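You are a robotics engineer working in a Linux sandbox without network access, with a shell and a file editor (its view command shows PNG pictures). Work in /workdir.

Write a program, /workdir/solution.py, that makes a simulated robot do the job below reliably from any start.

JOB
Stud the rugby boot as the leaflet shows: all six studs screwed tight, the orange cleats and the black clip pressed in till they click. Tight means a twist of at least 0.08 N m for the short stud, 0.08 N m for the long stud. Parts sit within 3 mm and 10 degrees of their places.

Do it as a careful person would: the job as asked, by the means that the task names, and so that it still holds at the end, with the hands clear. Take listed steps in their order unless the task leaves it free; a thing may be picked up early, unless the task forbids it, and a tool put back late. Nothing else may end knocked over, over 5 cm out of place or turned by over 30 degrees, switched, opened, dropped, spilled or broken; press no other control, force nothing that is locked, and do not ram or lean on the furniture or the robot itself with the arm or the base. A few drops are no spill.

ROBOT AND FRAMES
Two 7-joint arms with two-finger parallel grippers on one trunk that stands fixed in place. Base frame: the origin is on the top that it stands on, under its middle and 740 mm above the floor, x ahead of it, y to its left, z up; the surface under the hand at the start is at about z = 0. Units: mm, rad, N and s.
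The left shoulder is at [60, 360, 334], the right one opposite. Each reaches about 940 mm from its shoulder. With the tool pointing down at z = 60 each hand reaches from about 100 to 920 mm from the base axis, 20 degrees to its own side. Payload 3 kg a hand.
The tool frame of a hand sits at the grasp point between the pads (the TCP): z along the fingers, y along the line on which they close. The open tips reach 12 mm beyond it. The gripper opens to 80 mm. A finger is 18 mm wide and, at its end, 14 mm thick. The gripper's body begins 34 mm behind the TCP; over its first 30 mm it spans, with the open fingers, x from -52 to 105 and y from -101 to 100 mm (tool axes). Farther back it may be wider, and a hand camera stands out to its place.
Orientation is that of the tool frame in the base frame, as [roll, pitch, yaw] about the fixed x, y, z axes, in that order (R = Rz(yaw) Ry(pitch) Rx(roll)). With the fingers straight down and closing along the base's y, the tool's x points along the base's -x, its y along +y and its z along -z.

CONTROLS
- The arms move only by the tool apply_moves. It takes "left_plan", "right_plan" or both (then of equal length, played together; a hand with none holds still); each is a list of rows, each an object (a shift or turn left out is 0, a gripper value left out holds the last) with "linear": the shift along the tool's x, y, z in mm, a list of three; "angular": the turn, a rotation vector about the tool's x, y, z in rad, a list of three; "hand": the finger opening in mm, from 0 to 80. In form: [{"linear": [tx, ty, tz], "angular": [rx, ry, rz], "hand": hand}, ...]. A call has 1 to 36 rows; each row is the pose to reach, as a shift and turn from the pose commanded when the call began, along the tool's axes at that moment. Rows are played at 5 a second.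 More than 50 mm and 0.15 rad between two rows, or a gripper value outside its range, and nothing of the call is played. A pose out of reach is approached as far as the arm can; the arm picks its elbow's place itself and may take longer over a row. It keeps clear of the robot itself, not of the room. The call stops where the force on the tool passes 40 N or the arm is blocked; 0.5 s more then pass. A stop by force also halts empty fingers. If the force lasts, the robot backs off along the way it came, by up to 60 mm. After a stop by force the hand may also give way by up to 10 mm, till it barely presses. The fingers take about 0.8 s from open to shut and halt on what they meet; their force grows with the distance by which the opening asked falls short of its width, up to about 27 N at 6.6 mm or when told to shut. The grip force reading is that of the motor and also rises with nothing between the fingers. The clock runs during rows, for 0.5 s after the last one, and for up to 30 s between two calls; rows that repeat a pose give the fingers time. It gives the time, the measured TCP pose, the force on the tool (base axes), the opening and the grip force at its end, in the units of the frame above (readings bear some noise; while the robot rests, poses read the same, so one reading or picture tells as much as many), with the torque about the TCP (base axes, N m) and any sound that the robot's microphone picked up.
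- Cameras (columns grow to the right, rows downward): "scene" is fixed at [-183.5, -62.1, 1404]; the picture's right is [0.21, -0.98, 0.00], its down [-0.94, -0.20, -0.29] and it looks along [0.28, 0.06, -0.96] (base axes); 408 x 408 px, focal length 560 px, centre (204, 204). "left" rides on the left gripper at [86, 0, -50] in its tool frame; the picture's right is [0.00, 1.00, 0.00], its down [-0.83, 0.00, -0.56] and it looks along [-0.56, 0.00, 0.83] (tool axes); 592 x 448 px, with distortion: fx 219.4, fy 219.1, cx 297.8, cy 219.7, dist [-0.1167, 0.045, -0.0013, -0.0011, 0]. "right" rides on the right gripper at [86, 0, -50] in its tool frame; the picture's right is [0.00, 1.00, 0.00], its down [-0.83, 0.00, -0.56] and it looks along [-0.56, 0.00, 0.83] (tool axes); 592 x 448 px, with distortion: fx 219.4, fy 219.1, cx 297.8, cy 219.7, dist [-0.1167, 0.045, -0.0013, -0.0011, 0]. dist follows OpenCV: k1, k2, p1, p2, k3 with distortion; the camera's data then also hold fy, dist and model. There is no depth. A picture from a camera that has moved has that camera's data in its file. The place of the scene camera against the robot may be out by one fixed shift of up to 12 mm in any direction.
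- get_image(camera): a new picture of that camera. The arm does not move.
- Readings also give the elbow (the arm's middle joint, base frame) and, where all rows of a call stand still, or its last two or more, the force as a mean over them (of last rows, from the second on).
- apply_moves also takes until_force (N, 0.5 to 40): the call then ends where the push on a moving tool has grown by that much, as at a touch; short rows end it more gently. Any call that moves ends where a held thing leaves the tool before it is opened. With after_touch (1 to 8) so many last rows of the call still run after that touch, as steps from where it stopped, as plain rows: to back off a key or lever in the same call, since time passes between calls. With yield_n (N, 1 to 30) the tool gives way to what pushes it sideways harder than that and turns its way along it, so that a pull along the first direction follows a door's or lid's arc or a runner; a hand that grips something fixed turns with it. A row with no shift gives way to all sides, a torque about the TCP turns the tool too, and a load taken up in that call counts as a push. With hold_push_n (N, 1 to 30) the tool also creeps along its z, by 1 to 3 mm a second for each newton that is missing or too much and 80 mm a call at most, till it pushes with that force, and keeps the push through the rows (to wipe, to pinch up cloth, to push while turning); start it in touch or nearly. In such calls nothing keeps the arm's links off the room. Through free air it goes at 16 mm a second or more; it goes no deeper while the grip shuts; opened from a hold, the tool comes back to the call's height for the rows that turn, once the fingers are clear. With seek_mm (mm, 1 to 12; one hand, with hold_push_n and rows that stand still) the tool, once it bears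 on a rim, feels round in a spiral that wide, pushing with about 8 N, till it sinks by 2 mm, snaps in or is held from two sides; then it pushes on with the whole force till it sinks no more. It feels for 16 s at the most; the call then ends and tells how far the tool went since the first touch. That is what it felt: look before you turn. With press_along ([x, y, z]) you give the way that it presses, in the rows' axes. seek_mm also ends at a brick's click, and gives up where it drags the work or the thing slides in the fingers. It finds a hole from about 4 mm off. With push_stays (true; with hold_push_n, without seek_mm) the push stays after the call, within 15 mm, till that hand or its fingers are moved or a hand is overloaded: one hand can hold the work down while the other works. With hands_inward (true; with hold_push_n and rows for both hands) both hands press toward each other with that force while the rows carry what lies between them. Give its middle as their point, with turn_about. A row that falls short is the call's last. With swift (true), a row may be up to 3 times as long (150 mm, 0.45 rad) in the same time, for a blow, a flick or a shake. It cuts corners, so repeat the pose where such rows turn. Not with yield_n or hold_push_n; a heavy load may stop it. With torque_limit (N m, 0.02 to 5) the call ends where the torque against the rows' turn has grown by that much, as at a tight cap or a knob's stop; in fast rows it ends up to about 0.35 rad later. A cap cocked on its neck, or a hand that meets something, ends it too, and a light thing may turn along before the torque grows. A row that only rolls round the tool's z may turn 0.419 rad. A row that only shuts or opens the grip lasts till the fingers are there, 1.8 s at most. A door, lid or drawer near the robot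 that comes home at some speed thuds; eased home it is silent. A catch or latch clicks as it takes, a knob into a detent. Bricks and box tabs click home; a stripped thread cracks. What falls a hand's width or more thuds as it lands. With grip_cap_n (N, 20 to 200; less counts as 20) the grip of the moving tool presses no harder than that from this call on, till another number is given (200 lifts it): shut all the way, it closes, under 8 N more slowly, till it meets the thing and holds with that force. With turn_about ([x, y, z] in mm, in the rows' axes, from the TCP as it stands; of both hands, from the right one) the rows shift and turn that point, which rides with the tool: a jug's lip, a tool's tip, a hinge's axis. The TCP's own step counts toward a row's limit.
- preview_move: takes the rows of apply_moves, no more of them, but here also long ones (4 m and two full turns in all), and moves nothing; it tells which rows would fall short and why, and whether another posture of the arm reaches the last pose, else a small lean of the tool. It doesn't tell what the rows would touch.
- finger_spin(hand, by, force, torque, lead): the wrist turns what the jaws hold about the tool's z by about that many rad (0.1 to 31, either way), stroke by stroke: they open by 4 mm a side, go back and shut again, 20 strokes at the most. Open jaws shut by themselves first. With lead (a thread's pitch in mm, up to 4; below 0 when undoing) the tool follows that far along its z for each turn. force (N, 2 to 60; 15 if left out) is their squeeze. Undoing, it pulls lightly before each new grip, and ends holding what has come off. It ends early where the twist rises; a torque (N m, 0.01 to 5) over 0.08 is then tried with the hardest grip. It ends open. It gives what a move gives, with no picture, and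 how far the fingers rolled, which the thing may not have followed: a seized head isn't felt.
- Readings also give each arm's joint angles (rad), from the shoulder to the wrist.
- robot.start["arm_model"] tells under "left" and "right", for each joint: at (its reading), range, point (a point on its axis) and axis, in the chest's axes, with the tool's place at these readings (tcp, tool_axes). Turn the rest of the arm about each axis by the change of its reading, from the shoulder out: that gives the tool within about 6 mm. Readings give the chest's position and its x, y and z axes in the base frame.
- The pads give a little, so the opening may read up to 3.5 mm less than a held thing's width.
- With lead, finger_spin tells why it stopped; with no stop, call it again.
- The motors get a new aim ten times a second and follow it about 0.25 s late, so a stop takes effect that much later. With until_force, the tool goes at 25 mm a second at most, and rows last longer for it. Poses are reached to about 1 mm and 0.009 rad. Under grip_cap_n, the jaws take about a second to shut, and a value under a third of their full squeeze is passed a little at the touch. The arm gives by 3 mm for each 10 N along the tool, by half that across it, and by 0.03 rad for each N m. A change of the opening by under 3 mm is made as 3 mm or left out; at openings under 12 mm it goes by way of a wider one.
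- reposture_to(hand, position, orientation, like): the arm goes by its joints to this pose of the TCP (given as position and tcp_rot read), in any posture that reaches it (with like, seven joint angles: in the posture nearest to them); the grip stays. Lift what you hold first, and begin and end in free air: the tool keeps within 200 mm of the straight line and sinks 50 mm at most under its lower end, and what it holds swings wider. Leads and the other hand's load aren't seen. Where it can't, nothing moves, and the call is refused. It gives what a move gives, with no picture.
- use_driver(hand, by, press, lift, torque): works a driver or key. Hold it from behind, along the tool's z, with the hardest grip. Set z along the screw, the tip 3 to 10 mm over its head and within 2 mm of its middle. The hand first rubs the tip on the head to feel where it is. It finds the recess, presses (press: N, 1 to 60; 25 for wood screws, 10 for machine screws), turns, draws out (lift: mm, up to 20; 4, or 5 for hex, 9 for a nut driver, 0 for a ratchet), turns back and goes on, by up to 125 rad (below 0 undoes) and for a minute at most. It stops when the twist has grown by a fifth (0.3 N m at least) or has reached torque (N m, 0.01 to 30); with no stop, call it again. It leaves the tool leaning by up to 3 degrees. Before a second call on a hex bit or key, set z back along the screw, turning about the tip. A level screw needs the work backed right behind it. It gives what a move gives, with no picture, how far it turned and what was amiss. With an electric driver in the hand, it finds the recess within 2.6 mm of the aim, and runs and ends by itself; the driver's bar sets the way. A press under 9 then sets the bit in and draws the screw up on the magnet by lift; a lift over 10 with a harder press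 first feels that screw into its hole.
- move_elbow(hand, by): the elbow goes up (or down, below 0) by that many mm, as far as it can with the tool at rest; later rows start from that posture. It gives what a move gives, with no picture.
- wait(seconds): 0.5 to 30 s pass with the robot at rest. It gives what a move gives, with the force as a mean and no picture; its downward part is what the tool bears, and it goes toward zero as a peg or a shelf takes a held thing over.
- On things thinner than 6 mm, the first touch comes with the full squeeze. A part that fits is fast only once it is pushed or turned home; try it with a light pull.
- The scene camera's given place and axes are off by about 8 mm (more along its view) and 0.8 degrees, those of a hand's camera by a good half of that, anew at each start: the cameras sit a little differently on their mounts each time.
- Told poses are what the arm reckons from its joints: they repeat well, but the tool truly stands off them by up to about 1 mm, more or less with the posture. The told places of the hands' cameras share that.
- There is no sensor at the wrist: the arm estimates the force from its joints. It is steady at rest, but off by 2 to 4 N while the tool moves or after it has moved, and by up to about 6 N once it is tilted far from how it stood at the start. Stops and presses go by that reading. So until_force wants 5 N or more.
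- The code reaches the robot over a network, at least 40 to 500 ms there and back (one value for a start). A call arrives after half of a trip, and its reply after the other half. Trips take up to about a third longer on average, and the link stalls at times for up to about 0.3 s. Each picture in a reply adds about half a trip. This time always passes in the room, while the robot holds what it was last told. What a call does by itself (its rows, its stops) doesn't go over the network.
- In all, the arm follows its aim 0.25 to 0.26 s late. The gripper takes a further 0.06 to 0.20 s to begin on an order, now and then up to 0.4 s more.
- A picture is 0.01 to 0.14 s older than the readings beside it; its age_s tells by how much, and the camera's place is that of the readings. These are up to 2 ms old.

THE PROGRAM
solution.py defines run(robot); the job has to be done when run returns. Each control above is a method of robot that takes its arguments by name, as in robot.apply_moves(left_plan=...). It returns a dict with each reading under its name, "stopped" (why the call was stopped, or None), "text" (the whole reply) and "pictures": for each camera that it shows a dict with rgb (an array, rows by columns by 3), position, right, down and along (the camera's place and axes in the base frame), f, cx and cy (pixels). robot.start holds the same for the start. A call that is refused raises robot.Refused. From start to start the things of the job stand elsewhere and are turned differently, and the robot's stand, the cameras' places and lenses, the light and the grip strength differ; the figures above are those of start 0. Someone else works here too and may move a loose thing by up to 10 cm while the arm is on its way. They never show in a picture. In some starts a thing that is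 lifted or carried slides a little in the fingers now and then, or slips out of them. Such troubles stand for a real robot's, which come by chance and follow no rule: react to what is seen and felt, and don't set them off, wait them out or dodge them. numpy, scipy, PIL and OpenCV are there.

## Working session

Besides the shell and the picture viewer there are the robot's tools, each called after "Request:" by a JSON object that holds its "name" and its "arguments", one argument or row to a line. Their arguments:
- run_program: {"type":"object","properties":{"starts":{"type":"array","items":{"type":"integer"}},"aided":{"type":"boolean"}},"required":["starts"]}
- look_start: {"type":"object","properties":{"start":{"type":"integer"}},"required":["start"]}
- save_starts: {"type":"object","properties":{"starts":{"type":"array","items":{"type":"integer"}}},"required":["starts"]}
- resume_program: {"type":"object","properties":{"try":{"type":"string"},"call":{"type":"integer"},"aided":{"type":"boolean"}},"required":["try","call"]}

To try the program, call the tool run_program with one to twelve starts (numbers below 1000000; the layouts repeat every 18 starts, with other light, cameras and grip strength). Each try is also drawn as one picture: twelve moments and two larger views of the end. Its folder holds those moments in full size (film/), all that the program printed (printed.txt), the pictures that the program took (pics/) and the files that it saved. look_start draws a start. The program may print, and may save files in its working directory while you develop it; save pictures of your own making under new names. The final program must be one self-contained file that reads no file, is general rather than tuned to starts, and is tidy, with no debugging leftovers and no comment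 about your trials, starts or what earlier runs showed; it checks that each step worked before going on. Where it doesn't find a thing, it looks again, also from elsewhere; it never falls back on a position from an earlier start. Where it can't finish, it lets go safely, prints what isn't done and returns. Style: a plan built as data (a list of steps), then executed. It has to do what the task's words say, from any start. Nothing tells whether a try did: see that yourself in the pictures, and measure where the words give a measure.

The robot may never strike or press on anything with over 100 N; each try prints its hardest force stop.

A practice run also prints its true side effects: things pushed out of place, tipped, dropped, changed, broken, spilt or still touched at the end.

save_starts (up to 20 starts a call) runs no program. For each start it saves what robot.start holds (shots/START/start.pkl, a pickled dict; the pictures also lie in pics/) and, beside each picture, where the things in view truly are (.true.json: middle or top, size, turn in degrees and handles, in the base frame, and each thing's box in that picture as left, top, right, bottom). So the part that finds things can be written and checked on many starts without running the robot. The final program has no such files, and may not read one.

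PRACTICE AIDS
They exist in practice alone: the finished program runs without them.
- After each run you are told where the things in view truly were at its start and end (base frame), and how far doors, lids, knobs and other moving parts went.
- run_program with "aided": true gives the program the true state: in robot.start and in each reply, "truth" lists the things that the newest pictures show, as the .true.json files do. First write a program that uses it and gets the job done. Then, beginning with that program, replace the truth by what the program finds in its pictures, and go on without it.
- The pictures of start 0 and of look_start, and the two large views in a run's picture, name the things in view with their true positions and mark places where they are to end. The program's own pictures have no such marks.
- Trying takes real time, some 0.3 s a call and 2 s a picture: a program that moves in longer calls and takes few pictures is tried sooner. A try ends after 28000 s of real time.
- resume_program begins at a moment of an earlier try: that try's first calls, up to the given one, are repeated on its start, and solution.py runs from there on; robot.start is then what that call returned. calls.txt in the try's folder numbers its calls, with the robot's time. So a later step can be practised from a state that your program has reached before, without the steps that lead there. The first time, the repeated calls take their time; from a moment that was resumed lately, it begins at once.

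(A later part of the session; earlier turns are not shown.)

```bash
cd /workdir/dev; cat src/90_job.py; cat src/80_handle.py; cat log.py e_full.py
```

```text
# ---------------------------------------------------------------- the job

TRIES = 10


@dataclass(frozen=True)
class Step:
    name: str
    action: object
    arguments: tuple = ()


def clear_hands(rig):
    let_go(rig)
    for arm in rig.arms.values():
        arm.retire()


def make_plan():
    """The steps, in the leaflet's order."""
    plan = [Step("find the boot", find_boot), Step("map the table", survey)]
    for k, place in enumerate(PLACES):
        number = sum(other.kind == place.kind for other in PLACES[:k + 1])
        verb, action = ("screw in", screw_in) if "stud" in place.kind else ("press in", press_in)
        plan.append(Step(f"{verb} {place.kind} {number}", action, (place,)))
    return [*plan, Step("take the hands clear", clear_hands)]


def carry_out(rig, step):
    """Do a step, starting it again with empty hands after any trouble; tells whether it worked."""
    for attempt in range(TRIES):
        try:
            if attempt:
                let_go(rig)
            step.action(rig, *step.arguments)
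            return True
        except Trouble as trouble:
            print(f"{step.name}: {trouble}")
    return False


def run(robot):
    rig, plan = Rig(robot), make_plan()
    while plan and carry_out(rig, plan[0]):
        plan.pop(0)
    if plan:
        carry_out(rig, plan[-1])
        print("Not done:", "; ".join(step.name for step in plan[:-1] or plan))
    else:
        print("The boot is studded.")


# ---------------------------------------------------------------- getting a part into the hand

HANDOVER_AT, HANDOVER_LEAN = vec(390, 0, 250), 0.45
PAD_GIVE = 1.5


def check_held(arm, width=None, slack=2.5):
    """Raise unless the fingers hold something, and that by the given width."""
    if arm.gap() < 1.5:
        raise Trouble(f"the {arm.side} hand is empty")
    if width and abs(arm.gap() + PAD_GIVE - width) > slack:
        raise Trouble(f"the {arm.side} fingers stand {arm.gap():.1f} mm apart on a part {width:.0f} mm wide")


def pick(rig, arm, part, grip, final):
    """From just before a grip: look again, then take the part and lift it. False if it lies elsewhere."""
    seen = confirm(rig, arm, part)
    if not seen:
        return False
    spin = turn(2, (seen.yaw - part.yaw) * final)
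    p, R = seen.middle() + spin @ (grip.p - part.middle()), spin @ grip.R
    try:
        arm.line(p + grip.back * 20, R)
        arm.settle(p + grip.back * 3, R, within=0.6, until_force=12)
        arm.line(p, step=1.5)
        if final and part.rest == "lying":
            arm.line(p - R[:, 0] * (PINCH_STANDOFF + 2.5), step=2)
        arm.grip(0)
        check_held(arm, grip.width, 2.5 if final else 0.7 * grip.width)
    except Trouble:
        part.seen_by, part.failures = None, part.failures + 1
        arm.grip(grip.opening)
        arm.line(p + grip.back * HOVER, R)
        raise
    rig.scene.parts.remove(part)
    arm.laden = True
    arm.line(arm.p + grip.back * HOVER, step=12)
    check_held(arm)
    return True


def relocate(rig, part, takers, room):
    """Carry a part to an open spot; False if no hand has that much room to grip it (under 0: may brush things)."""
    scene, things = rig.scene, rig.scene.things(part)
    slimmed = box(things[:, 3], things[:, 4] + min(room, 0) * vec(1, 1, 0), things[:, :3])
    grips = ranked(loose_grips(part), slimmed, rig.favouring_the_busy_arm(), max(room, 1))
    arm, grip = rig.go(grips, hover=True, opening=True, ignore=part)
    if not arm:
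        return False
    spots = list(islice(ranked(set_downs(scene, part, grip, takers), things, {arm.side: 0.0}, 4), 200))
    if not spots:
        part.failures += 1
        raise Trouble(f"there is no open spot for the {part.kind}")
    if pick(rig, arm, part, grip, final=False):
        _, down = rig.go(spots, hover=True)
        if down is None:
            raise Trouble(f"no open spot is in reach for the {part.kind}")
        check_held(arm)
        set_down(arm, down)
        moved = down.R @ grip.R.T
        scene.parts.append(Part(part.kind, SHAPES[part.kind].ready, (down.p + moved @ (part.middle() - grip.p))[:2],
                                part.yaw + heading(moved[:, 0]), staged=True))
    return True


def set_down(arm, down):
    arm.line(down.p + down.back * 12)
    arm.line(down.p, step=2, until_force=7)
    arm.grip(arm.gap() + 13)
    arm.laden = False
    arm.line(down.hover(), step=15)


def let_go(rig):
    """Lay whatever the hands still hold on open spots of the table."""
    holding = [arm for arm in rig.arms.values() if arm.opening == 0 and arm.gap() > 1.5]
    for arm in rig.arms.values():
        arm.laden = arm in holding
    for arm in holding:
        spots = rig.scene.open_spots(None)
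        k, yaw = combinations(np.arange(len(spots)), np.radians(np.arange(0, 360, 45)))
        downs = Poses.of(np.c_[spots[k], 0 * k + TIP + TIP_CLEARANCE], tool(yaw), arm.gap() + 13, norm(spots[k] - arm.p[:2]) / 100)
        _, down = rig.go(ranked(downs, rig.scene.things(), {arm.side: 0.0}, 14), hover=True)
        if down is None:
            raise Trouble(f"no open spot is in reach of the {arm.side} hand")
        set_down(arm, down)
        rig.scene.parts = []


def hand_over(rig, giver, kind):
    """Pass a part that is pinched at its foot to the other hand, which takes it along its axis."""
    taker, shape, s = rig.other(giver), SHAPES[kind], MIRROR[giver.side]
    R = turn(1, HANDOVER_LEAN) @ frame(vec(0, s, -1), vec(0, -s, -1))
    axes = frame(R[:, 0], R[:, 2]) @ turn(2, -s * np.pi / 2)
    taker.grip(shape.grip_width + 10)
    giver.travel(HANDOVER_AT, R)
    giver.settle(HANDOVER_AT, R)
    check_held(giver, shape.foot_width)
    at, pinching = pinch(kind)
    p = giver.measured()[0] - R @ pinching.T @ at - axes[:, 2] * SEAT_TO_TCP
    taker.travel(p - axes[:, 2] * 50, axes)
    try:
        taker.line(p - axes[:, 2] * 20)
        taker.settle(p, until_force=12)
        taker.grip(0)
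        check_held(taker, shape.grip_width, 5.0)
    except Trouble:
        taker.grip(shape.grip_width + 16)
        taker.line(p - axes[:, 2] * 60, step=20)
        raise
    giver.grip(shape.foot_width + 14)
    giver.laden, taker.laden = False, True
    taker.line(p - axes[:, 2] * 60, step=20)
    giver.retire()
    check_held(taker, shape.grip_width)
    return taker


def fitters(point):
    """The arms that can work at a point of the boot, each with a cost that grows as it nears its own base."""
    distances = {side: norm((point - SHOULDER[side])[:2]) for side in SIDES}
    return {side: max(420 - r, 0) / 20 for side, r in distances.items() if r > 330}


def free_up(rig, part, takers):
    """Bring a part to where it can be taken for fitting, making room for that if need be."""
    scene = rig.scene
    foot, axes = scene.leaflet
    if relocate(rig, part, takers, 4.0):
        return
    if not scene.leaflet_slid and (foot[:2] - part.xy) @ axes[:2, 0] < 150:
        make_room(rig)
    elif not any(relocate(rig, part, takers, room) for room in (1.0, -6.0)):
        part.failures += 1
        raise Trouble(f"no hand has room to grip the {part.kind} at {np.round(part.xy)}")


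def fetch(rig, place):
    """Get a part for a place into a hand, ready to be fitted; gives that arm."""
    scene, shape = rig.scene, SHAPES[place.kind]
    sides = fitters(scene.mouth(place))
    takers = sides if shape.ready == "upright" else {opposite(side): cost for side, cost in sides.items()}
    for _ in range(20):
        part = choose(rig, place.kind)
        grips = final_grips(part.kind, *(v[None] for v in part.pose()))
        options = list(ranked(grips, scene.things(part), takers, 6, AWKWARD)) if part.rest == shape.ready else []
        if part.seen_by is None:
            inspect(rig, part, {options[0][0]: 0.0} if options and part.staged else rig.favouring_the_busy_arm())
            continue
        arm, grip = rig.go(options, hover=True, opening=True, ignore=part)
        if not arm:
            free_up(rig, part, takers)
        elif pick(rig, arm, part, grip, final=True):
            return arm if shape.ready == "upright" else hand_over(rig, arm, part.kind)
    raise Trouble(f"no {place.kind} could be taken")
# ---- logging
import inspect as I
def _note(rig,r):
    T=r.get('truth') or []; rig.T=getattr(rig,'T',[]); rig.lastT=T
    for t in T:
        if t['name'] not in KIND: rig.T=[x for x in rig.T if x['name']!=t['name']]+[t]
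    return T
_call=Rig.call
def call(s,name,**k):
    r=_call(s,name,**k); s.calls=getattr(s,'calls',0)+1
    side=k.get('hand') or ('left' if 'left_plan' in k else 'right')
    where='>'.join(f.function for f in I.stack(0)[1:6][::-1] if f.function not in('play','call','run','<module>'))
    with open('log.txt','a') as f: print(s.calls,name[:5],where,st(s.arms[side]),s.arms[side].joints(),[e[:100] for e in extra(r)] or '',file=f)
    return r
Rig.call=call
def look(s,arm,tag=None):
    names=[f.function for f in I.stack(0)[1:5] if f.function not in('look_from','<listcomp>')]
    arm.line(arm.p); r=s.robot.get_image(camera=arm.side); s.calls+=1; _note(s,r); dump(s,arm.side,r,tag or names[0])
    v=View(r['pictures'][arm.side],arm); v.r=r; v.n=s.calls; return v
Rig.look=look
def loose(T): return [true_part(t) for t in T if t['name'] in KIND and t['centre'][2]<40]
def merge(rig,parts):
    for p in parts:
        rig.scene.parts=[q for q in rig.scene.parts if not(q.kind==p.kind and norm(q.xy-p.xy)<8)]+[p]
_ir=Arm.in_reach
def in_reach(s,p,R):
    s.rig.calls=getattr(s.rig,'calls',0)+1; rb=s.rig.robot
    class P:
        def preview_move(_,**k): P.r=rb.preview_move(**k); return P.r
    s.rig.robot=P()
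    try: ok=_ir(s,p,R)
    finally: s.rig.robot=rb
    if not ok:
        with open('log.txt','a') as f: print('## preview',s.rig.calls,s.side,p[-1],P.r['text'].replace('\n',' ')[:600],file=f)
    return ok
Arm.in_reach=in_reach
# ---- tracing
def L(*a):
    with open('log.txt','a') as f: print('##',*a,file=f)
def short(p): return f"{p.kind} {p.rest} {p.xy.round(1)} y{np.degrees(wrap(p.yaw)):.0f} f{p.floor:.0f}"
def nearest(rig,p):
    c=[q for q in loose(getattr(rig,'lastT',[])) if q.kind==p.kind]
    if not c: return ''
    q=min(c,key=lambda q:norm(q.xy-p.xy)); return f"true {q.rest} d{(p.xy-q.xy).round(1)} dy{np.degrees(wrap(p.yaw-q.yaw)):.0f}"
_mp=match_part
def match_part(views,scene,guess,reach,rests,yaws):
    r=_mp(views,scene,guess,reach,rests,yaws); L('match',len(views),short(r[0]),f's{r[1]:.2f} l{r[2]:.2f}',nearest(RIG,r[0])); return r
_sr=sole_rise
def sole_rise(*a):
    r=_sr(*a); L('rise',r); return r
_sb=sight_boot
def sight_boot(v,pose,places):
    r=_sb(v,pose,places); L('boot',r[0],len(r[1]),tshow(v.r) if v.r.get('truth') else ''); return r
_sv=survey
def survey(rig,*a):
    _sv(rig,*a); L('survey',rig.scene.leaflet[0],[(p.kind,p.xy.round()) for p in rig.scene.parts])
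_ll=locate_leaflet
def locate_leaflet(*a):
    r=_ll(*a); L('leaflet score',r[1]); return r
_co=carry_out
def carry_out(rig,step):
    global RIG; RIG=rig; rig.calls=getattr(rig,'calls',0); L('STEP',step.name)
    pickle.dump(freeze(rig),open(f'state_{rig.calls:04d}.state','wb'))
    r=_co(rig,step); L('END',step.name,r); TL.append(f"{rig.calls}@{rig.last['time']:.0f}"); return r
def freeze(rig):
    S=rig.scene
    return dict(scene={**vars(S),'parts':[vars(p) for p in S.parts],'fitted':[PLACES.index(p) for p in S.fitted]},aims=rig.aims,turned={PLACES.index(p):v for p,v in rig.turned.items()},sweeps=rig.sweeps,arms={s:{k:v for k,v in vars(a).items() if k!='rig'} for s,a in rig.arms.items()})
def thaw(rig,d):
    s=d['scene']; rig.scene=Scene(**{**s,'parts':[Part(**p) for p in s['parts']],'fitted':[PLACES[k] for k in s['fitted']]}); rig.aims=d['aims']; rig.turned={PLACES[k]:v for k,v in d.get('turned',{}).items()}; rig.sweeps=d['sweeps']
    for side,a in d['arms'].items(): vars(rig.arms[side]).update(a)
_TI=Trouble.__init__
def _ti(s,m): _TI(s,m); L('TROUBLE',m)
Trouble.__init__=_ti
TL=[]
_run=run
def run(robot):
    try: _run(robot)
    finally: print(*TL)
```

Request:
{"name": "run_program", "arguments": {
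  "starts": [0,7,15,1,6,5,2,4,8,3,11,12]
}}

```text
start 0: the program ran to its end; ended at 708 s after 429 calls; force stops 0; side effects: none; picture: runs/033_start0/film.png
truly, at the start (base frame, mm): long stud middle [292.0, 281.0, 8.0], turned -76.0 degrees; long stud middle [199.0, 110.0, 8.0], turned -16.0 degrees; short stud middle [185.0, -90.0, 8.0], turned -137.0 degrees; short stud middle [157.0, 136.0, 8.0], turned 166.0 degrees; short stud middle [387.0, 39.0, 8.0], turned -41.0 degrees; short stud middle [378.0, 0.0, 8.0], turned -38.0 degrees; grip cleat middle [120.0, 50.0, 6.0], turned 172.0 degrees; grip cleat middle [352.0, -148.0, 6.0], turned 80.0 degrees; grip cleat middle [328.0, 102.0, 6.0], turned -109.0 degrees; grip cleat middle [343.0, -101.0, 6.0], turned 94.0 degrees; shank clip middle [50.0, -191.0, 8.0], turned 151.0 degrees; leaflet middle [521.0, -29.0, 133.0], turned -91.0 degrees; rugby boot middle [256.0, -50.0, 79.0], turned -90.0 degrees; parts bin middle [501.0, 395.0, 63.0], turned -87.0 degrees; cleat holder middle [266.0, -290.0, 8.0], turned -90.0 degrees
truly, at the end (base frame, mm): long stud middle [292.0, 281.0, 8.0], turned -76.0 degrees; long stud middle [199.0, 110.0, 8.0], turned -16.0 degrees; short stud middle [185.0, -90.0, 8.0], turned -137.0 degrees; short stud middle [157.0, 136.0, 8.0], turned 166.0 degrees; short stud middle [218.0, -121.0, 132.0], turned 148.0 degrees; short stud middle [221.0, -77.0, 132.0], turned 85.0 degrees; grip cleat middle [120.0, 50.0, 6.0], turned 172.0 degrees; grip cleat middle [352.0, -148.0, 6.0], turned 80.0 degrees; grip cleat middle [328.0, 102.0, 6.0], turned -109.0 degrees; grip cleat middle [231.0, 10.0, 125.0], turned 86.0 degrees; shank clip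 middle [50.0, -191.0, 8.0], turned 151.0 degrees; parts bin middle [501.0, 395.0, 63.0], turned -87.0 degrees; clipboard middle [501.0, -495.0, 9.0], turned -176.0 degrees; cleat holder middle [266.0, -290.0, 8.0], turned -90.0 degrees
V 0 left drift [-3.7  3.3 -4.5] turned 37 t 110 True
V 0 left drift [-0.8 -0.1 -4.8] turned 36 t 107 True
The boot is studded.
67@72 67@72 217@368 334@581 427@704 429@708

start 7: the program ran to its end; ended at 786 s after 404 calls; force stops 0; side effects: none; picture: runs/033_start7/film.png
truly, at the start (base frame, mm): long stud middle [397.0, 448.0, 8.0], turned -157.0 degrees; long stud middle [266.0, 232.0, 8.0], turned -133.0 degrees; short stud middle [287.0, 462.0, 8.0], turned -127.0 degrees; short stud middle [455.0, 221.0, 8.0], turned -73.0 degrees; short stud middle [393.0, 328.0, 8.0], turned -79.0 degrees; short stud middle [312.0, 307.0, 8.0], turned 70.0 degrees; grip cleat middle [314.0, 226.0, 18.0], turned -121.0 degrees; grip cleat middle [253.0, -85.0, 6.0], turned 147.0 degrees; grip cleat middle [403.0, -207.0, 6.0], turned 78.0 degrees; grip cleat middle [438.0, 104.0, 6.0], turned -16.0 degrees; shank clip middle [158.0, -125.0, 8.0], turned 168.0 degrees; leaflet middle [605.0, 124.0, 133.0], turned -90.0 degrees; rugby boot middle [356.0, 150.0, 79.0], turned -90.0 degrees; stud holder middle [366.0, 385.0, 8.0], turned -90.0 degrees; parts bin middle [601.0, 595.0, 63.0], turned -87.0 degrees
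truly, at the end (base frame, mm): long stud middle [397.0, 448.0, 8.0], turned -157.0 degrees; long stud middle [266.0, 232.0, 8.0], turned -133.0 degrees; short stud middle [325.0, 122.0, 132.0], turned 91.0 degrees; short stud middle [455.0, 221.0, 8.0], turned -73.0 degrees; short stud middle [324.0, 78.0, 132.0], turned 93.0 degrees; short stud middle [223.0, 323.0, 8.0], turned 70.0 degrees; grip cleat middle [314.0, 226.0, 18.0], turned -121.0 degrees; grip cleat middle [253.0, -85.0, 6.0], turned 147.0 degrees; grip cleat middle [331.0, 208.0, 125.0], turned 90.0 degrees; grip cleat middle [438.0, 104.0, 6.0], turned -16.0 degrees; shank clip middle [158.0, -125.0, 8.0], turned 168.0 degrees; stud holder middle [354.0, 386.0, 8.0], turned -95.0 degrees; parts bin middle [601.0, 595.0, 63.0], turned -87.0 degrees; rugby boot middle [354.0, 151.0, 79.0], turned -90.0 degrees; clipboard middle [601.0, -295.0, 9.0], turned -176.0 degrees
V 0 right drift [-0.6  0.3 -4.4] turned 36 t 120 True
V 0 right drift [-0.8  0.6 -5. ] turned 36 t 118 True
press in cleat 2: no hand has room to grip the cleat at [314. 225.]
The boot is studded.
65@96 65@96 200@408 314@652 401@778 404@786

start 15: the program ran to its end; ended at 4475 s after 2713 calls; force stops 0; side effects: none; picture: runs/033_start15/film.png
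truly, at the start (base frame, mm): long stud middle [158.0, 5.0, 8.0], turned 155.0 degrees; long stud middle [391.0, 111.0, 8.0], turned -112.0 degrees; short stud middle [231.0, 317.0, 8.0], turned 55.0 degrees; short stud middle [181.0, 247.0, 8.0], turned 130.0 degrees; short stud middle [272.0, 151.0, 8.0], turned 41.0 degrees; short stud middle [378.0, 190.0, 8.0], turned 60.0 degrees; grip cleat middle [141.0, -138.0, 6.0], turned -70.0 degrees; grip cleat middle [323.0, -157.0, 6.0], turned -25.0 degrees; grip cleat middle [311.0, -357.0, 6.0], turned -17.0 degrees; grip cleat middle [143.0, -82.0, 6.0], turned -19.0 degrees; shank clip middle [355.0, 27.0, 8.0], turned 143.0 degrees; leaflet middle [520.0, 6.0, 133.0], turned -90.0 degrees; rugby boot middle [256.0, 0.0, 79.0], turned -90.0 degrees; cleat holder middle [266.0, -240.0, 8.0], turned -90.0 degrees; stud holder middle [266.0, 235.0, 8.0], turned -90.0 degrees
truly, at the end (base frame, mm): long stud middle [158.0, 5.0, 8.0], turned 155.0 degrees; long stud middle [391.0, 111.0, 8.0], turned -112.0 degrees; short stud middle [215.0, -24.0, 132.0], turned 85.0 degrees; short stud middle [210.0, -68.0, 131.0], turned 87.0 degrees; short stud middle [272.0, 151.0, 8.0], turned 41.0 degrees; short stud middle [389.0, 261.0, 8.0], turned 70.0 degrees; grip cleat middle [141.0, -138.0, 6.0], turned -70.0 degrees; grip cleat middle [374.0, -225.0, 6.0], turned -170.0 degrees; grip cleat middle [311.0, -357.0, 6.0], turned -17.0 degrees; grip cleat middle [143.0, -82.0, 6.0], turned -19.0 degrees; shank clip middle [355.0, 27.0, 8.0], turned 143.0 degrees; parts bin middle [501.0, 445.0, 63.0], turned -87.0 degrees; clipboard middle [501.0, -445.0, 9.0], turned -176.0 degrees; cleat holder middle [266.0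, -240.0, 8.0], turned -90.0 degrees; stud holder middle [266.0, 235.0, 8.0], turned -90.0 degrees
V 1 left drift [-0.5 -0.4  3. ] turned 26 t 136 False
screw in short stud 2: the short stud is not tight after 26 rad
V 1 left drift [-1.   0.6 -0.5] turned 40 t 72 True
V 1 left drift [-3.9  2.  -3.3] turned 36 t 171 True
press in cleat 2: no cleat could be taken
press in cleat 2: no cleat could be taken
press in cleat 2: no cleat could be taken
press in cleat 2: no cleat could be taken
press in cleat 2: no cleat could be taken
press in cleat 2: no cleat could be taken
press in cleat 2: no cleat could be taken
press in cleat 2: no cleat could be taken
press in cleat 2: no cleat could be taken
press in cleat 2: no cleat could be taken
Not done: press in cleat 2
67@80 67@80 274@575 376@886 2710@4467 2713@4474

start 1: the program ran to its end; ended at 998 s after 404 calls; force stops 0; side effects: none; picture: runs/033_start1/film.png
truly, at the start (base frame, mm): long stud middle [364.0, 65.0, 8.0], turned -170.0 degrees; long stud middle [419.0, 65.0, 8.0], turned 122.0 degrees; short stud middle [239.0, 213.0, 8.0], turned 53.0 degrees; short stud middle [311.0, 235.0, 8.0], turned -146.0 degrees; short stud middle [181.0, 102.0, 8.0], turned 59.0 degrees; short stud middle [437.0, -188.0, 8.0], turned 73.0 degrees; grip cleat middle [139.0, -170.0, 6.0], turned -45.0 degrees; grip cleat middle [210.0, -184.0, 6.0], turned 53.0 degrees; grip cleat middle [383.0, -201.0, 6.0], turned 147.0 degrees; shank clip middle [411.0, -40.0, 8.0], turned -97.0 degrees; leaflet middle [567.0, -104.0, 133.0], turned -90.0 degrees; parts bin middle [551.0, 345.0, 63.0], turned -87.0 degrees; stud holder middle [305.0, 147.0, 8.0], turned -97.0 degrees; clipboard middle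 [551.0, -545.0, 9.0], turned -176.0 degrees; cleat holder middle [316.0, -340.0, 8.0], turned -90.0 degrees
truly, at the end (base frame, mm): long stud middle [364.0, 65.0, 8.0], turned -170.0 degrees; long stud middle [419.0, 65.0, 8.0], turned 122.0 degrees; short stud middle [263.0, -171.0, 132.0], turned 86.0 degrees; short stud middle [311.0, 235.0, 8.0], turned -146.0 degrees; short stud middle [268.0, -127.0, 132.0], turned 85.0 degrees; short stud middle [437.0, -188.0, 8.0], turned 73.0 degrees; grip cleat middle [139.0, -170.0, 6.0], turned -45.0 degrees; grip cleat middle [210.0, -184.0, 6.0], turned 53.0 degrees; grip cleat middle [281.0, -41.0, 125.0], turned 86.0 degrees; grip cleat middle [195.0, -441.0, 6.0], turned 157.0 degrees; shank clip middle [411.0, -40.0, 8.0], turned -97.0 degrees; parts bin middle [551.0, 345.0, 63.0], turned -87.0 degrees; clipboard middle [551.0, -545.0, 9.0], turned -176.0 degrees; cleat holder middle [316.0, -340.0, 8.0], turned -90.0 degrees
V 2 left drift [-2.4  2.5 10.2] turned 26 t 119 False
screw in short stud 2: the short stud is not tight after 26 rad
V 2 left drift [-5.3  3.2  2. ] turned 43 t 74 True
V 2 left drift [-7.   4.6  7.8] turned 37 t 156 False
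screw in short stud 4: the short stud is not tight after 37 rad
V 2 left drift [-0.5  0.6  0.1] turned 38 t 22 True
The boot is studded.
66@94 66@94 198@497 317@844 402@992 404@997

start 6: the program ran to its end; ended at 878 s after 386 calls; force stops 0; side effects: none; picture: runs/033_start6/film.png
truly, at the start (base frame, mm): long stud middle [222.0, 165.0, 8.0], turned -158.0 degrees; long stud middle [446.0, -15.0, 8.0], turned -70.0 degrees; short stud middle [246.0, -27.0, 8.0], turned -168.0 degrees; short stud middle [494.0, 133.0, 8.0], turned -146.0 degrees; short stud middle [407.0, 407.0, 8.0], turned -109.0 degrees; short stud middle [434.0, 57.0, 8.0], turned 151.0 degrees; grip cleat middle [170.0, -134.0, 6.0], turned 132.0 degrees; grip cleat middle [473.0, -103.0, 6.0], turned 65.0 degrees; grip cleat middle [343.0, -307.0, 6.0], turned 22.0 degrees; grip cleat middle [335.0, -110.0, 6.0], turned 165.0 degrees; shank clip middle [416.0, -73.0, 7.0], turned 87.0 degrees; parts bin middle [601.0, 495.0, 63.0], turned -87.0 degrees; leaflet middle [623.0, 50.0, 133.0], turned -90.0 degrees; stud holder middle [366.0, 285.0, 8.0], turned -90.0 degrees; rugby boot middle [356.0, 50.0, 79.0], turned -90.0 degrees
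truly, at the end (base frame, mm): long stud middle [222.0, 165.0, 8.0], turned -158.0 degrees; long stud middle [446.0, -15.0, 8.0], turned -70.0 degrees; short stud middle [321.0, 22.0, 132.0], turned 87.0 degrees; short stud middle [318.0, -22.0, 132.0], turned 89.0 degrees; short stud middle [407.0, 407.0, 8.0], turned -109.0 degrees; short stud middle [434.0, 57.0, 8.0], turned 151.0 degrees; grip cleat middle [170.0, -134.0, 6.0], turned 132.0 degrees; grip cleat middle [473.0, -103.0, 6.0], turned 65.0 degrees; grip cleat middle [343.0, -307.0, 6.0], turned 22.0 degrees; grip cleat middle [333.0, 108.0, 125.0], turned 86.0 degrees; shank clip middle [416.0, -73.0, 7.0], turned 87.0 degrees; parts bin middle [601.0, 495.0, 63.0], turned -87.0 degrees; clipboard middle [601.0, -395.0, 9.0], turned -176.0 degrees; stud holder middle [366.0, 285.0, 8.0], turned -90.0 degrees; cleat holder middle [366.0, -190.0, 8.0], turned -90.0 degrees
V 2 left drift [-3.9  1.7 -3. ] turned 36 t 157 True
V 2 right drift [-1.1 -0.2 -5.5] turned 36 t 149 True
The boot is studded.
65@87 65@87 195@438 281@708 384@872 386@878

start 5: the program ran to its end; ended at 971 s after 559 calls; force stops 0; side effects: none; picture: runs/033_start5/film.png
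truly, at the start (base frame, mm): long stud middle [264.0, 409.0, 8.0], turned 158.0 degrees; long stud middle [278.0, 247.0, 8.0], turned 59.0 degrees; short stud middle [227.0, 194.0, 8.0], turned 130.0 degrees; short stud middle [467.0, 402.0, 8.0], turned -49.0 degrees; short stud middle [356.0, 304.0, 8.0], turned -107.0 degrees; short stud middle [442.0, 48.0, 8.0], turned -14.0 degrees; grip cleat middle [439.0, 247.0, 6.0], turned 10.0 degrees; grip cleat middle [214.0, 90.0, 6.0], turned -63.0 degrees; grip cleat middle [318.0, -20.0, 6.0], turned -54.0 degrees; grip cleat middle [450.0, -20.0, 6.0], turned -31.0 degrees; shank clip middle [121.0, -148.0, 8.0], turned -132.0 degrees; leaflet middle [600.0, 116.0, 133.0], turned -95.0 degrees; rugby boot middle [356.0, 150.0, 79.0], turned -90.0 degrees; cleat holder middle [366.0, -90.0, 8.0], turned -90.0 degrees; parts bin middle [601.0, 595.0, 63.0], turned -87.0 degrees; stud holder middle [366.0, 385.0, 8.0], turned -90.0 degrees
truly, at the end (base frame, mm): long stud middle [264.0, 409.0, 8.0], turned 158.0 degrees; long stud middle [278.0, 247.0, 8.0], turned 59.0 degrees; short stud middle [322.0, 121.0, 132.0], turned 88.0 degrees; short stud middle [467.0, 402.0, 8.0], turned -49.0 degrees; short stud middle [319.0, 77.0, 132.0], turned 89.0 degrees; short stud middle [442.0, 48.0, 8.0], turned -14.0 degrees; grip cleat middle [225.0, 176.0, 10.0], turned 0.0 degrees; grip cleat middle [214.0, 90.0, 6.0], turned -63.0 degrees; grip cleat middle [332.0, 207.0, 125.0], turned 87.0 degrees; grip cleat middle [450.0, -20.0, 6.0], turned -31.0 degrees; shank clip middle [121.0, -148.0, 8.0], turned -132.0 degrees; stud holder middle [366.0, 385.0, 8.0], turned -90.0 degrees; parts bin middle [601.0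, 595.0, 63.0], turned -87.0 degrees; rugby boot middle [352.0, 149.0, 79.0], turned -92.0 degrees; clipboard middle [601.0, -295.0, 9.0], turned -176.0 degrees
V 2 left drift [-4.7  2.8 -4.4] turned 36 t 156 True
V 2 right drift [ 0.   0.4 -6.5] turned 36 t 152 True
press in cleat 2: the cleat does not enter its place
The boot is studded.
65@78 65@78 131@331 252@627 555@964 559@971

start 2: the program ran to its end; ended at 906 s after 411 calls; force stops 0; side effects: none; picture: runs/033_start2/film.png
truly, at the start (base frame, mm): long stud middle [237.0, 224.0, 8.0], turned -15.0 degrees; long stud middle [443.0, -47.0, 8.0], turned 145.0 degrees; short stud middle [330.0, 101.0, 8.0], turned 135.0 degrees; short stud middle [264.0, 8.0, 8.0], turned -19.0 degrees; short stud middle [498.0, 129.0, 8.0], turned -99.0 degrees; short stud middle [457.0, 132.0, 8.0], turned 140.0 degrees; grip cleat middle [475.0, -94.0, 6.0], turned -83.0 degrees; grip cleat middle [284.0, -55.0, 6.0], turned 40.0 degrees; grip cleat middle [190.0, -147.0, 6.0], turned 159.0 degrees; grip cleat middle [240.0, 68.0, 6.0], turned -98.0 degrees; shank clip middle [464.0, 55.0, 8.0], turned -173.0 degrees; leaflet middle [623.0, -50.0, 133.0], turned -90.0 degrees; stud holder middle [366.0, 185.0, 8.0], turned -90.0 degrees; rugby boot middle [356.0, -50.0, 79.0], turned -90.0 degrees; parts bin middle [601.0, 395.0, 63.0], turned -87.0 degrees
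truly, at the end (base frame, mm): long stud middle [237.0, 224.0, 8.0], turned -15.0 degrees; long stud middle [443.0, -47.0, 8.0], turned 145.0 degrees; short stud middle [311.0, -121.0, 132.0], turned 88.0 degrees; short stud middle [264.0, 8.0, 8.0], turned -19.0 degrees; short stud middle [316.0, -77.0, 132.0], turned 84.0 degrees; short stud middle [457.0, 132.0, 8.0], turned 140.0 degrees; grip cleat middle [475.0, -94.0, 6.0], turned -83.0 degrees; grip cleat middle [281.0, -71.0, 6.0], turned 64.0 degrees; grip cleat middle [190.0, -147.0, 6.0], turned 159.0 degrees; grip cleat middle [331.0, 9.0, 125.0], turned 85.0 degrees; shank clip middle [464.0, 55.0, 8.0], turned -173.0 degrees; parts bin middle [601.0, 395.0, 63.0], turned -87.0 degrees; clipboard middle [601.0, -495.0, 9.0], turned -176.0 degrees; cleat holder middle [366.0, -290.0, 8.0], turned -90.0 degrees; stud holder middle [366.0, 185.0, 8.0], turned -90.0 degrees
V 1 left drift [-5.2  1.8 13. ] turned 23 t 130 False
screw in short stud 2: the short stud is not tight after 23 rad
V 1 left drift [-1.9  1.4  1.3] turned 42 t 90 True
V 1 left drift [-1.6  2.5 -2.8] turned 36 t 173 True
press in cleat 2: the right hand is empty
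The boot is studded.
64@71 64@71 204@488 303@770 409@902 411@906

start 4: the program ran to its end; ended at 1040 s after 508 calls; force stops 1, the hardest at 40 N; side effects: none; picture: runs/033_start4/film.png
truly, at the start (base frame, mm): long stud middle [269.0, 46.0, 8.0], turned 121.0 degrees; long stud middle [245.0, -13.0, 8.0], turned 58.0 degrees; short stud middle [278.0, 239.0, 8.0], turned -116.0 degrees; short stud middle [474.0, 89.0, 8.0], turned -94.0 degrees; short stud middle [440.0, 12.0, 8.0], turned -123.0 degrees; short stud middle [387.0, 306.0, 8.0], turned -27.0 degrees; grip cleat middle [477.0, -216.0, 6.0], turned -136.0 degrees; grip cleat middle [266.0, -201.0, 6.0], turned 52.0 degrees; grip cleat middle [449.0, -39.0, 6.0], turned -142.0 degrees; grip cleat middle [174.0, -70.0, 6.0], turned 149.0 degrees; shank clip middle [237.0, -86.0, 8.0], turned 30.0 degrees; parts bin middle [601.0, 395.0, 63.0], turned -87.0 degrees; leaflet middle [619.0, -25.0, 133.0], turned -91.0 degrees; stud holder middle [366.0, 185.0, 8.0], turned -90.0 degrees; cleat holder middle [366.0, -290.0, 8.0], turned -90.0 degrees
truly, at the end (base frame, mm): long stud middle [269.0, 46.0, 8.0], turned 121.0 degrees; long stud middle [245.0, -13.0, 8.0], turned 58.0 degrees; short stud middle [315.0, -78.0, 132.0], turned 85.0 degrees; short stud middle [310.0, -121.0, 132.0], turned 88.0 degrees; short stud middle [440.0, 12.0, 8.0], turned -123.0 degrees; short stud middle [387.0, 306.0, 8.0], turned -27.0 degrees; grip cleat middle [477.0, -216.0, 6.0], turned -136.0 degrees; grip cleat middle [331.0, 8.0, 125.0], turned 83.0 degrees; grip cleat middle [532.0, -288.0, 6.0], turned 101.0 degrees; grip cleat middle [174.0, -70.0, 6.0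], turned 149.0 degrees; shank clip middle [237.0, -86.0, 8.0], turned 30.0 degrees; parts bin middle [601.0, 395.0, 63.0], turned -87.0 degrees; clipboard middle [601.0, -495.0, 9.0], turned -176.0 degrees; cleat holder middle [366.0, -290.0, 8.0], turned -90.0 degrees; stud holder middle [366.0, 185.0, 8.0], turned -90.0 degrees
V 1 left drift [-0.4  0.   3.2] turned 21 t 115 False
screw in short stud 2: the short stud is not tight after 21 rad
V 1 left drift [-0.9  3.8  0.3] turned 41 t 99 True
V 1 left drift [-3.9  3.1 -4.5] turned 36 t 172 True
press in cleat 2: the left hand stopped 274 mm short on its way (stopped in row 6 (left hand): the held thing left the tool; the commanded pose is now the measured one)
The boot is studded.
65@74 65@74 240@524 335@803 506@1034 508@1040

start 8: the program ran to its end; ended at 859 s after 389 calls; force stops 0; side effects: none; picture: runs/033_start8/film.png
truly, at the start (base frame, mm): long stud middle [182.0, -85.0, 8.0], turned 36.0 degrees; long stud middle [389.0, 174.0, 8.0], turned -23.0 degrees; short stud middle [209.0, 288.0, 8.0], turned -43.0 degrees; short stud middle [187.0, 201.0, 8.0], turned -35.0 degrees; short stud middle [214.0, -6.0, 8.0], turned -35.0 degrees; short stud middle [246.0, 143.0, 8.0], turned 178.0 degrees; grip cleat middle [178.0, -144.0, 6.0], turned 147.0 degrees; grip cleat middle [420.0, -151.0, 6.0], turned 156.0 degrees; grip cleat middle [393.0, -105.0, 6.0], turned -170.0 degrees; grip cleat middle [402.0, 11.0, 6.0], turned 35.0 degrees; shank clip middle [376.0, -391.0, 8.0], turned 12.0 degrees; leaflet middle [573.0, 0.0, 133.0], turned -90.0 degrees; rugby boot middle [306.0, 0.0, 79.0], turned -90.0 degrees; stud holder middle [316.0, 235.0, 8.0], turned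 -90.0 degrees; clipboard middle [551.0, -445.0, 9.0], turned -176.0 degrees
truly, at the end (base frame, mm): long stud middle [182.0, -85.0, 8.0], turned 36.0 degrees; long stud middle [389.0, 174.0, 8.0], turned -23.0 degrees; short stud middle [209.0, 288.0, 8.0], turned -43.0 degrees; short stud middle [262.0, -71.0, 132.0], turned 88.0 degrees; short stud middle [214.0, -6.0, 8.0], turned -35.0 degrees; short stud middle [267.0, -27.0, 132.0], turned 87.0 degrees; grip cleat middle [178.0, -144.0, 6.0], turned 147.0 degrees; grip cleat middle [420.0, -151.0, 6.0], turned 156.0 degrees; grip cleat middle [281.0, 59.0, 125.0], turned 84.0 degrees; grip cleat middle [402.0, 11.0, 6.0], turned 35.0 degrees; shank clip middle [376.0, -391.0, 8.0], turned 12.0 degrees; parts bin middle [551.0, 445.0, 63.0], turned -87.0 degrees; clipboard middle [551.0, -445.0, 9.0], turned -176.0 degrees; cleat holder middle [316.0, -240.0, 8.0], turned -90.0 degrees; stud holder middle [316.0, 235.0, 8.0], turned -90.0 degrees
V 1 left drift [0.3 1.2 5.3] turned 26 t 125 False
screw in short stud 2: the short stud is not tight after 26 rad
V 1 left drift [-1.   2.8 -0.9] turned 40 t 71 True
V 1 left drift [-2.9  1.4 -3.3] turned 36 t 172 True
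The boot is studded.
65@70 65@70 196@436 297@729 387@854 389@859

start 3: the program ran to its end; ended at 677 s after 373 calls; force stops 0; side effects: none; picture: runs/033_start3/film.png
truly, at the start (base frame, mm): long stud middle [426.0, 345.0, 8.0], turned 61.0 degrees; long stud middle [263.0, 373.0, 8.0], turned 133.0 degrees; short stud middle [475.0, 56.0, 8.0], turned -81.0 degrees; short stud middle [250.0, 184.0, 8.0], turned -133.0 degrees; short stud middle [268.0, 23.0, 8.0], turned -178.0 degrees; short stud middle [493.0, 188.0, 8.0], turned -83.0 degrees; grip cleat middle [212.0, 60.0, 6.0], turned 152.0 degrees; grip cleat middle [229.0, -62.0, 6.0], turned -152.0 degrees; grip cleat middle [410.0, -297.0, 6.0], turned 153.0 degrees; grip cleat middle [485.0, -127.0, 6.0], turned 171.0 degrees; shank clip middle [472.0, 1.0, 8.0], turned -158.0 degrees; leaflet middle [623.0, 50.0, 133.0], turned -90.0 degrees; clipboard middle [601.0, -395.0, 9.0], turned -176.0 degrees; rugby boot middle [356.0, 50.0, 79.0], turned -90.0 degrees; parts bin middle [601.0, 495.0, 63.0], turned -87.0 degrees; cleat holder middle [366.0, -190.0, 8.0], turned -90.0 degrees
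truly, at the end (base frame, mm): long stud middle [426.0, 345.0, 8.0], turned 61.0 degrees; long stud middle [263.0, 373.0, 8.0], turned 133.0 degrees; short stud middle [325.0, 21.0, 132.0], turned 91.0 degrees; short stud middle [250.0, 184.0, 8.0], turned -133.0 degrees; short stud middle [324.0, -23.0, 132.0], turned 93.0 degrees; short stud middle [493.0, 188.0, 8.0], turned -83.0 degrees; grip cleat middle [212.0, 60.0, 6.0], turned 152.0 degrees; grip cleat middle [331.0, 108.0, 125.0], turned 89.0 degrees; grip cleat middle [410.0, -297.0, 6.0], turned 153.0 degrees; grip cleat middle [485.0, -127.0, 6.0], turned 171.0 degrees; shank clip middle [472.0, 1.0, 8.0], turned -158.0 degrees; parts bin middle [601.0, 495.0, 63.0], turned -87.0 degrees; clipboard middle [601.0, -395.0, 9.0], turned -176.0 degrees; stud holder middle [319.0, 293.0, 8.0], turned -113.0 degrees; cleat holder middle [366.0, -190.0, 8.0], turned -90.0 degrees
V 0 right drift [-0.4  0.2 -4.9] turned 36 t 114 True
V 0 left drift [-2.6  0.2 -3.5] turned 36 t 117 True
The boot is studded.
64@82 64@82 173@328 287@554 371@672 373@677

start 11: the program ran to its end; ended at 677 s after 397 calls; force stops 0; side effects: none; picture: runs/033_start11/film.png
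truly, at the start (base frame, mm): long stud middle [222.0, -22.0, 8.0], turned 0.0 degrees; long stud middle [266.0, 233.0, 8.0], turned -95.0 degrees; short stud middle [498.0, 276.0, 8.0], turned -166.0 degrees; short stud middle [439.0, 2.0, 8.0], turned 47.0 degrees; short stud middle [284.0, 164.0, 8.0], turned -98.0 degrees; short stud middle [474.0, 87.0, 8.0], turned 176.0 degrees; grip cleat middle [157.0, -131.0, 6.0], turned -146.0 degrees; grip cleat middle [382.0, -299.0, 6.0], turned -110.0 degrees; grip cleat middle [275.0, -64.0, 6.0], turned -7.0 degrees; grip cleat middle [488.0, -41.0, 6.0], turned -29.0 degrees; shank clip middle [153.0, -55.0, 8.0], turned -23.0 degrees; leaflet middle [623.0, 50.0, 133.0], turned -90.0 degrees; rugby boot middle [356.0, 50.0, 79.0], turned -90.0 degrees; stud holder middle [366.0, 285.0, 8.0], turned -90.0 degrees; parts bin middle [601.0, 495.0, 63.0], turned -87.0 degrees
truly, at the end (base frame, mm): long stud middle [222.0, -22.0, 8.0], turned 0.0 degrees; long stud middle [266.0, 233.0, 8.0], turned -95.0 degrees; short stud middle [325.0, -25.0, 132.0], turned 94.0 degrees; short stud middle [439.0, 2.0, 8.0], turned 47.0 degrees; short stud middle [326.0, 19.0, 132.0], turned 92.0 degrees; short stud middle [474.0, 87.0, 8.0], turned 176.0 degrees; grip cleat middle [157.0, -131.0, 6.0], turned -146.0 degrees; grip cleat middle [382.0, -299.0, 6.0], turned -110.0 degrees; grip cleat middle [331.0, 106.0, 125.0], turned 91.0 degrees; grip cleat middle [488.0, -41.0, 6.0], turned -29.0 degrees; shank clip middle [153.0, -55.0, 8.0], turned -23.0 degrees; parts bin middle [601.0, 495.0, 63.0], turned -87.0 degrees; clipboard middle [601.0, -395.0, 9.0], turned -176.0 degrees; stud holder middle [366.0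, 285.0, 8.0], turned -90.0 degrees; cleat holder middle [366.0, -190.0, 8.0], turned -90.0 degrees
V 0 left drift [ 0.7  0.  -4.1] turned 36 t 113 True
V 0 right drift [-2.5 -0.8 -3.7] turned 36 t 112 True
The boot is studded.
65@74 65@74 178@323 297@551 395@672 397@677

start 12: the program ran to its end; ended at 844 s after 354 calls; force stops 0; side effects: none; picture: runs/033_start12/film.png
truly, at the start (base frame, mm): long stud middle [438.0, -64.0, 8.0], turned 46.0 degrees; long stud middle [306.0, 359.0, 8.0], turned 7.0 degrees; short stud middle [244.0, 125.0, 8.0], turned -70.0 degrees; short stud middle [246.0, 191.0, 8.0], turned -105.0 degrees; short stud middle [367.0, 393.0, 8.0], turned 78.0 degrees; short stud middle [427.0, 142.0, 8.0], turned -153.0 degrees; grip cleat middle [407.0, -222.0, 6.0], turned -116.0 degrees; grip cleat middle [399.0, -143.0, 6.0], turned 5.0 degrees; grip cleat middle [284.0, 26.0, 6.0], turned -145.0 degrees; grip cleat middle [360.0, -328.0, 6.0], turned -95.0 degrees; shank clip middle [222.0, -83.0, 7.0], turned -114.0 degrees; parts bin middle [601.0, 495.0, 63.0], turned -87.0 degrees; stud holder middle [366.0, 285.0, 8.0], turned -90.0 degrees; leaflet middle [615.0, 18.0, 133.0], turned -88.0 degrees; clipboard middle [601.0, -395.0, 9.0], turned -176.0 degrees; rugby boot middle [356.0, 50.0, 79.0], turned -90.0 degrees
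truly, at the end (base frame, mm): long stud middle [438.0, -64.0, 8.0], turned 46.0 degrees; long stud middle [306.0, 359.0, 8.0], turned 7.0 degrees; short stud middle [317.0, -21.0, 132.0], turned 87.0 degrees; short stud middle [246.0, 191.0, 8.0], turned -105.0 degrees; short stud middle [320.0, 23.0, 132.0], turned 87.0 degrees; short stud middle [427.0, 142.0, 8.0], turned -153.0 degrees; grip cleat middle [407.0, -222.0, 6.0], turned -116.0 degrees; grip cleat middle [399.0, -143.0, 6.0], turned 5.0 degrees; grip cleat middle [331.0, 110.0, 125.0], turned 86.0 degrees; grip cleat middle [360.0, -328.0, 6.0], turned -95.0 degrees; shank clip middle [222.0, -83.0, 7.0], turned -114.0 degrees; parts bin middle [601.0, 495.0, 63.0], turned -87.0 degrees; clipboard middle [601.0, -395.0, 9.0], turned -176.0 degrees; stud holder middle [366.0, 285.0, 8.0], turned -90.0 degrees
V 2 right drift [-2.7 -0.9 -4.7] turned 36 t 155 True
V 2 left drift [-2.2  2.1 -3. ] turned 36 t 154 True
The boot is studded.
65@89 65@89 155@404 249@687 351@837 354@844
```

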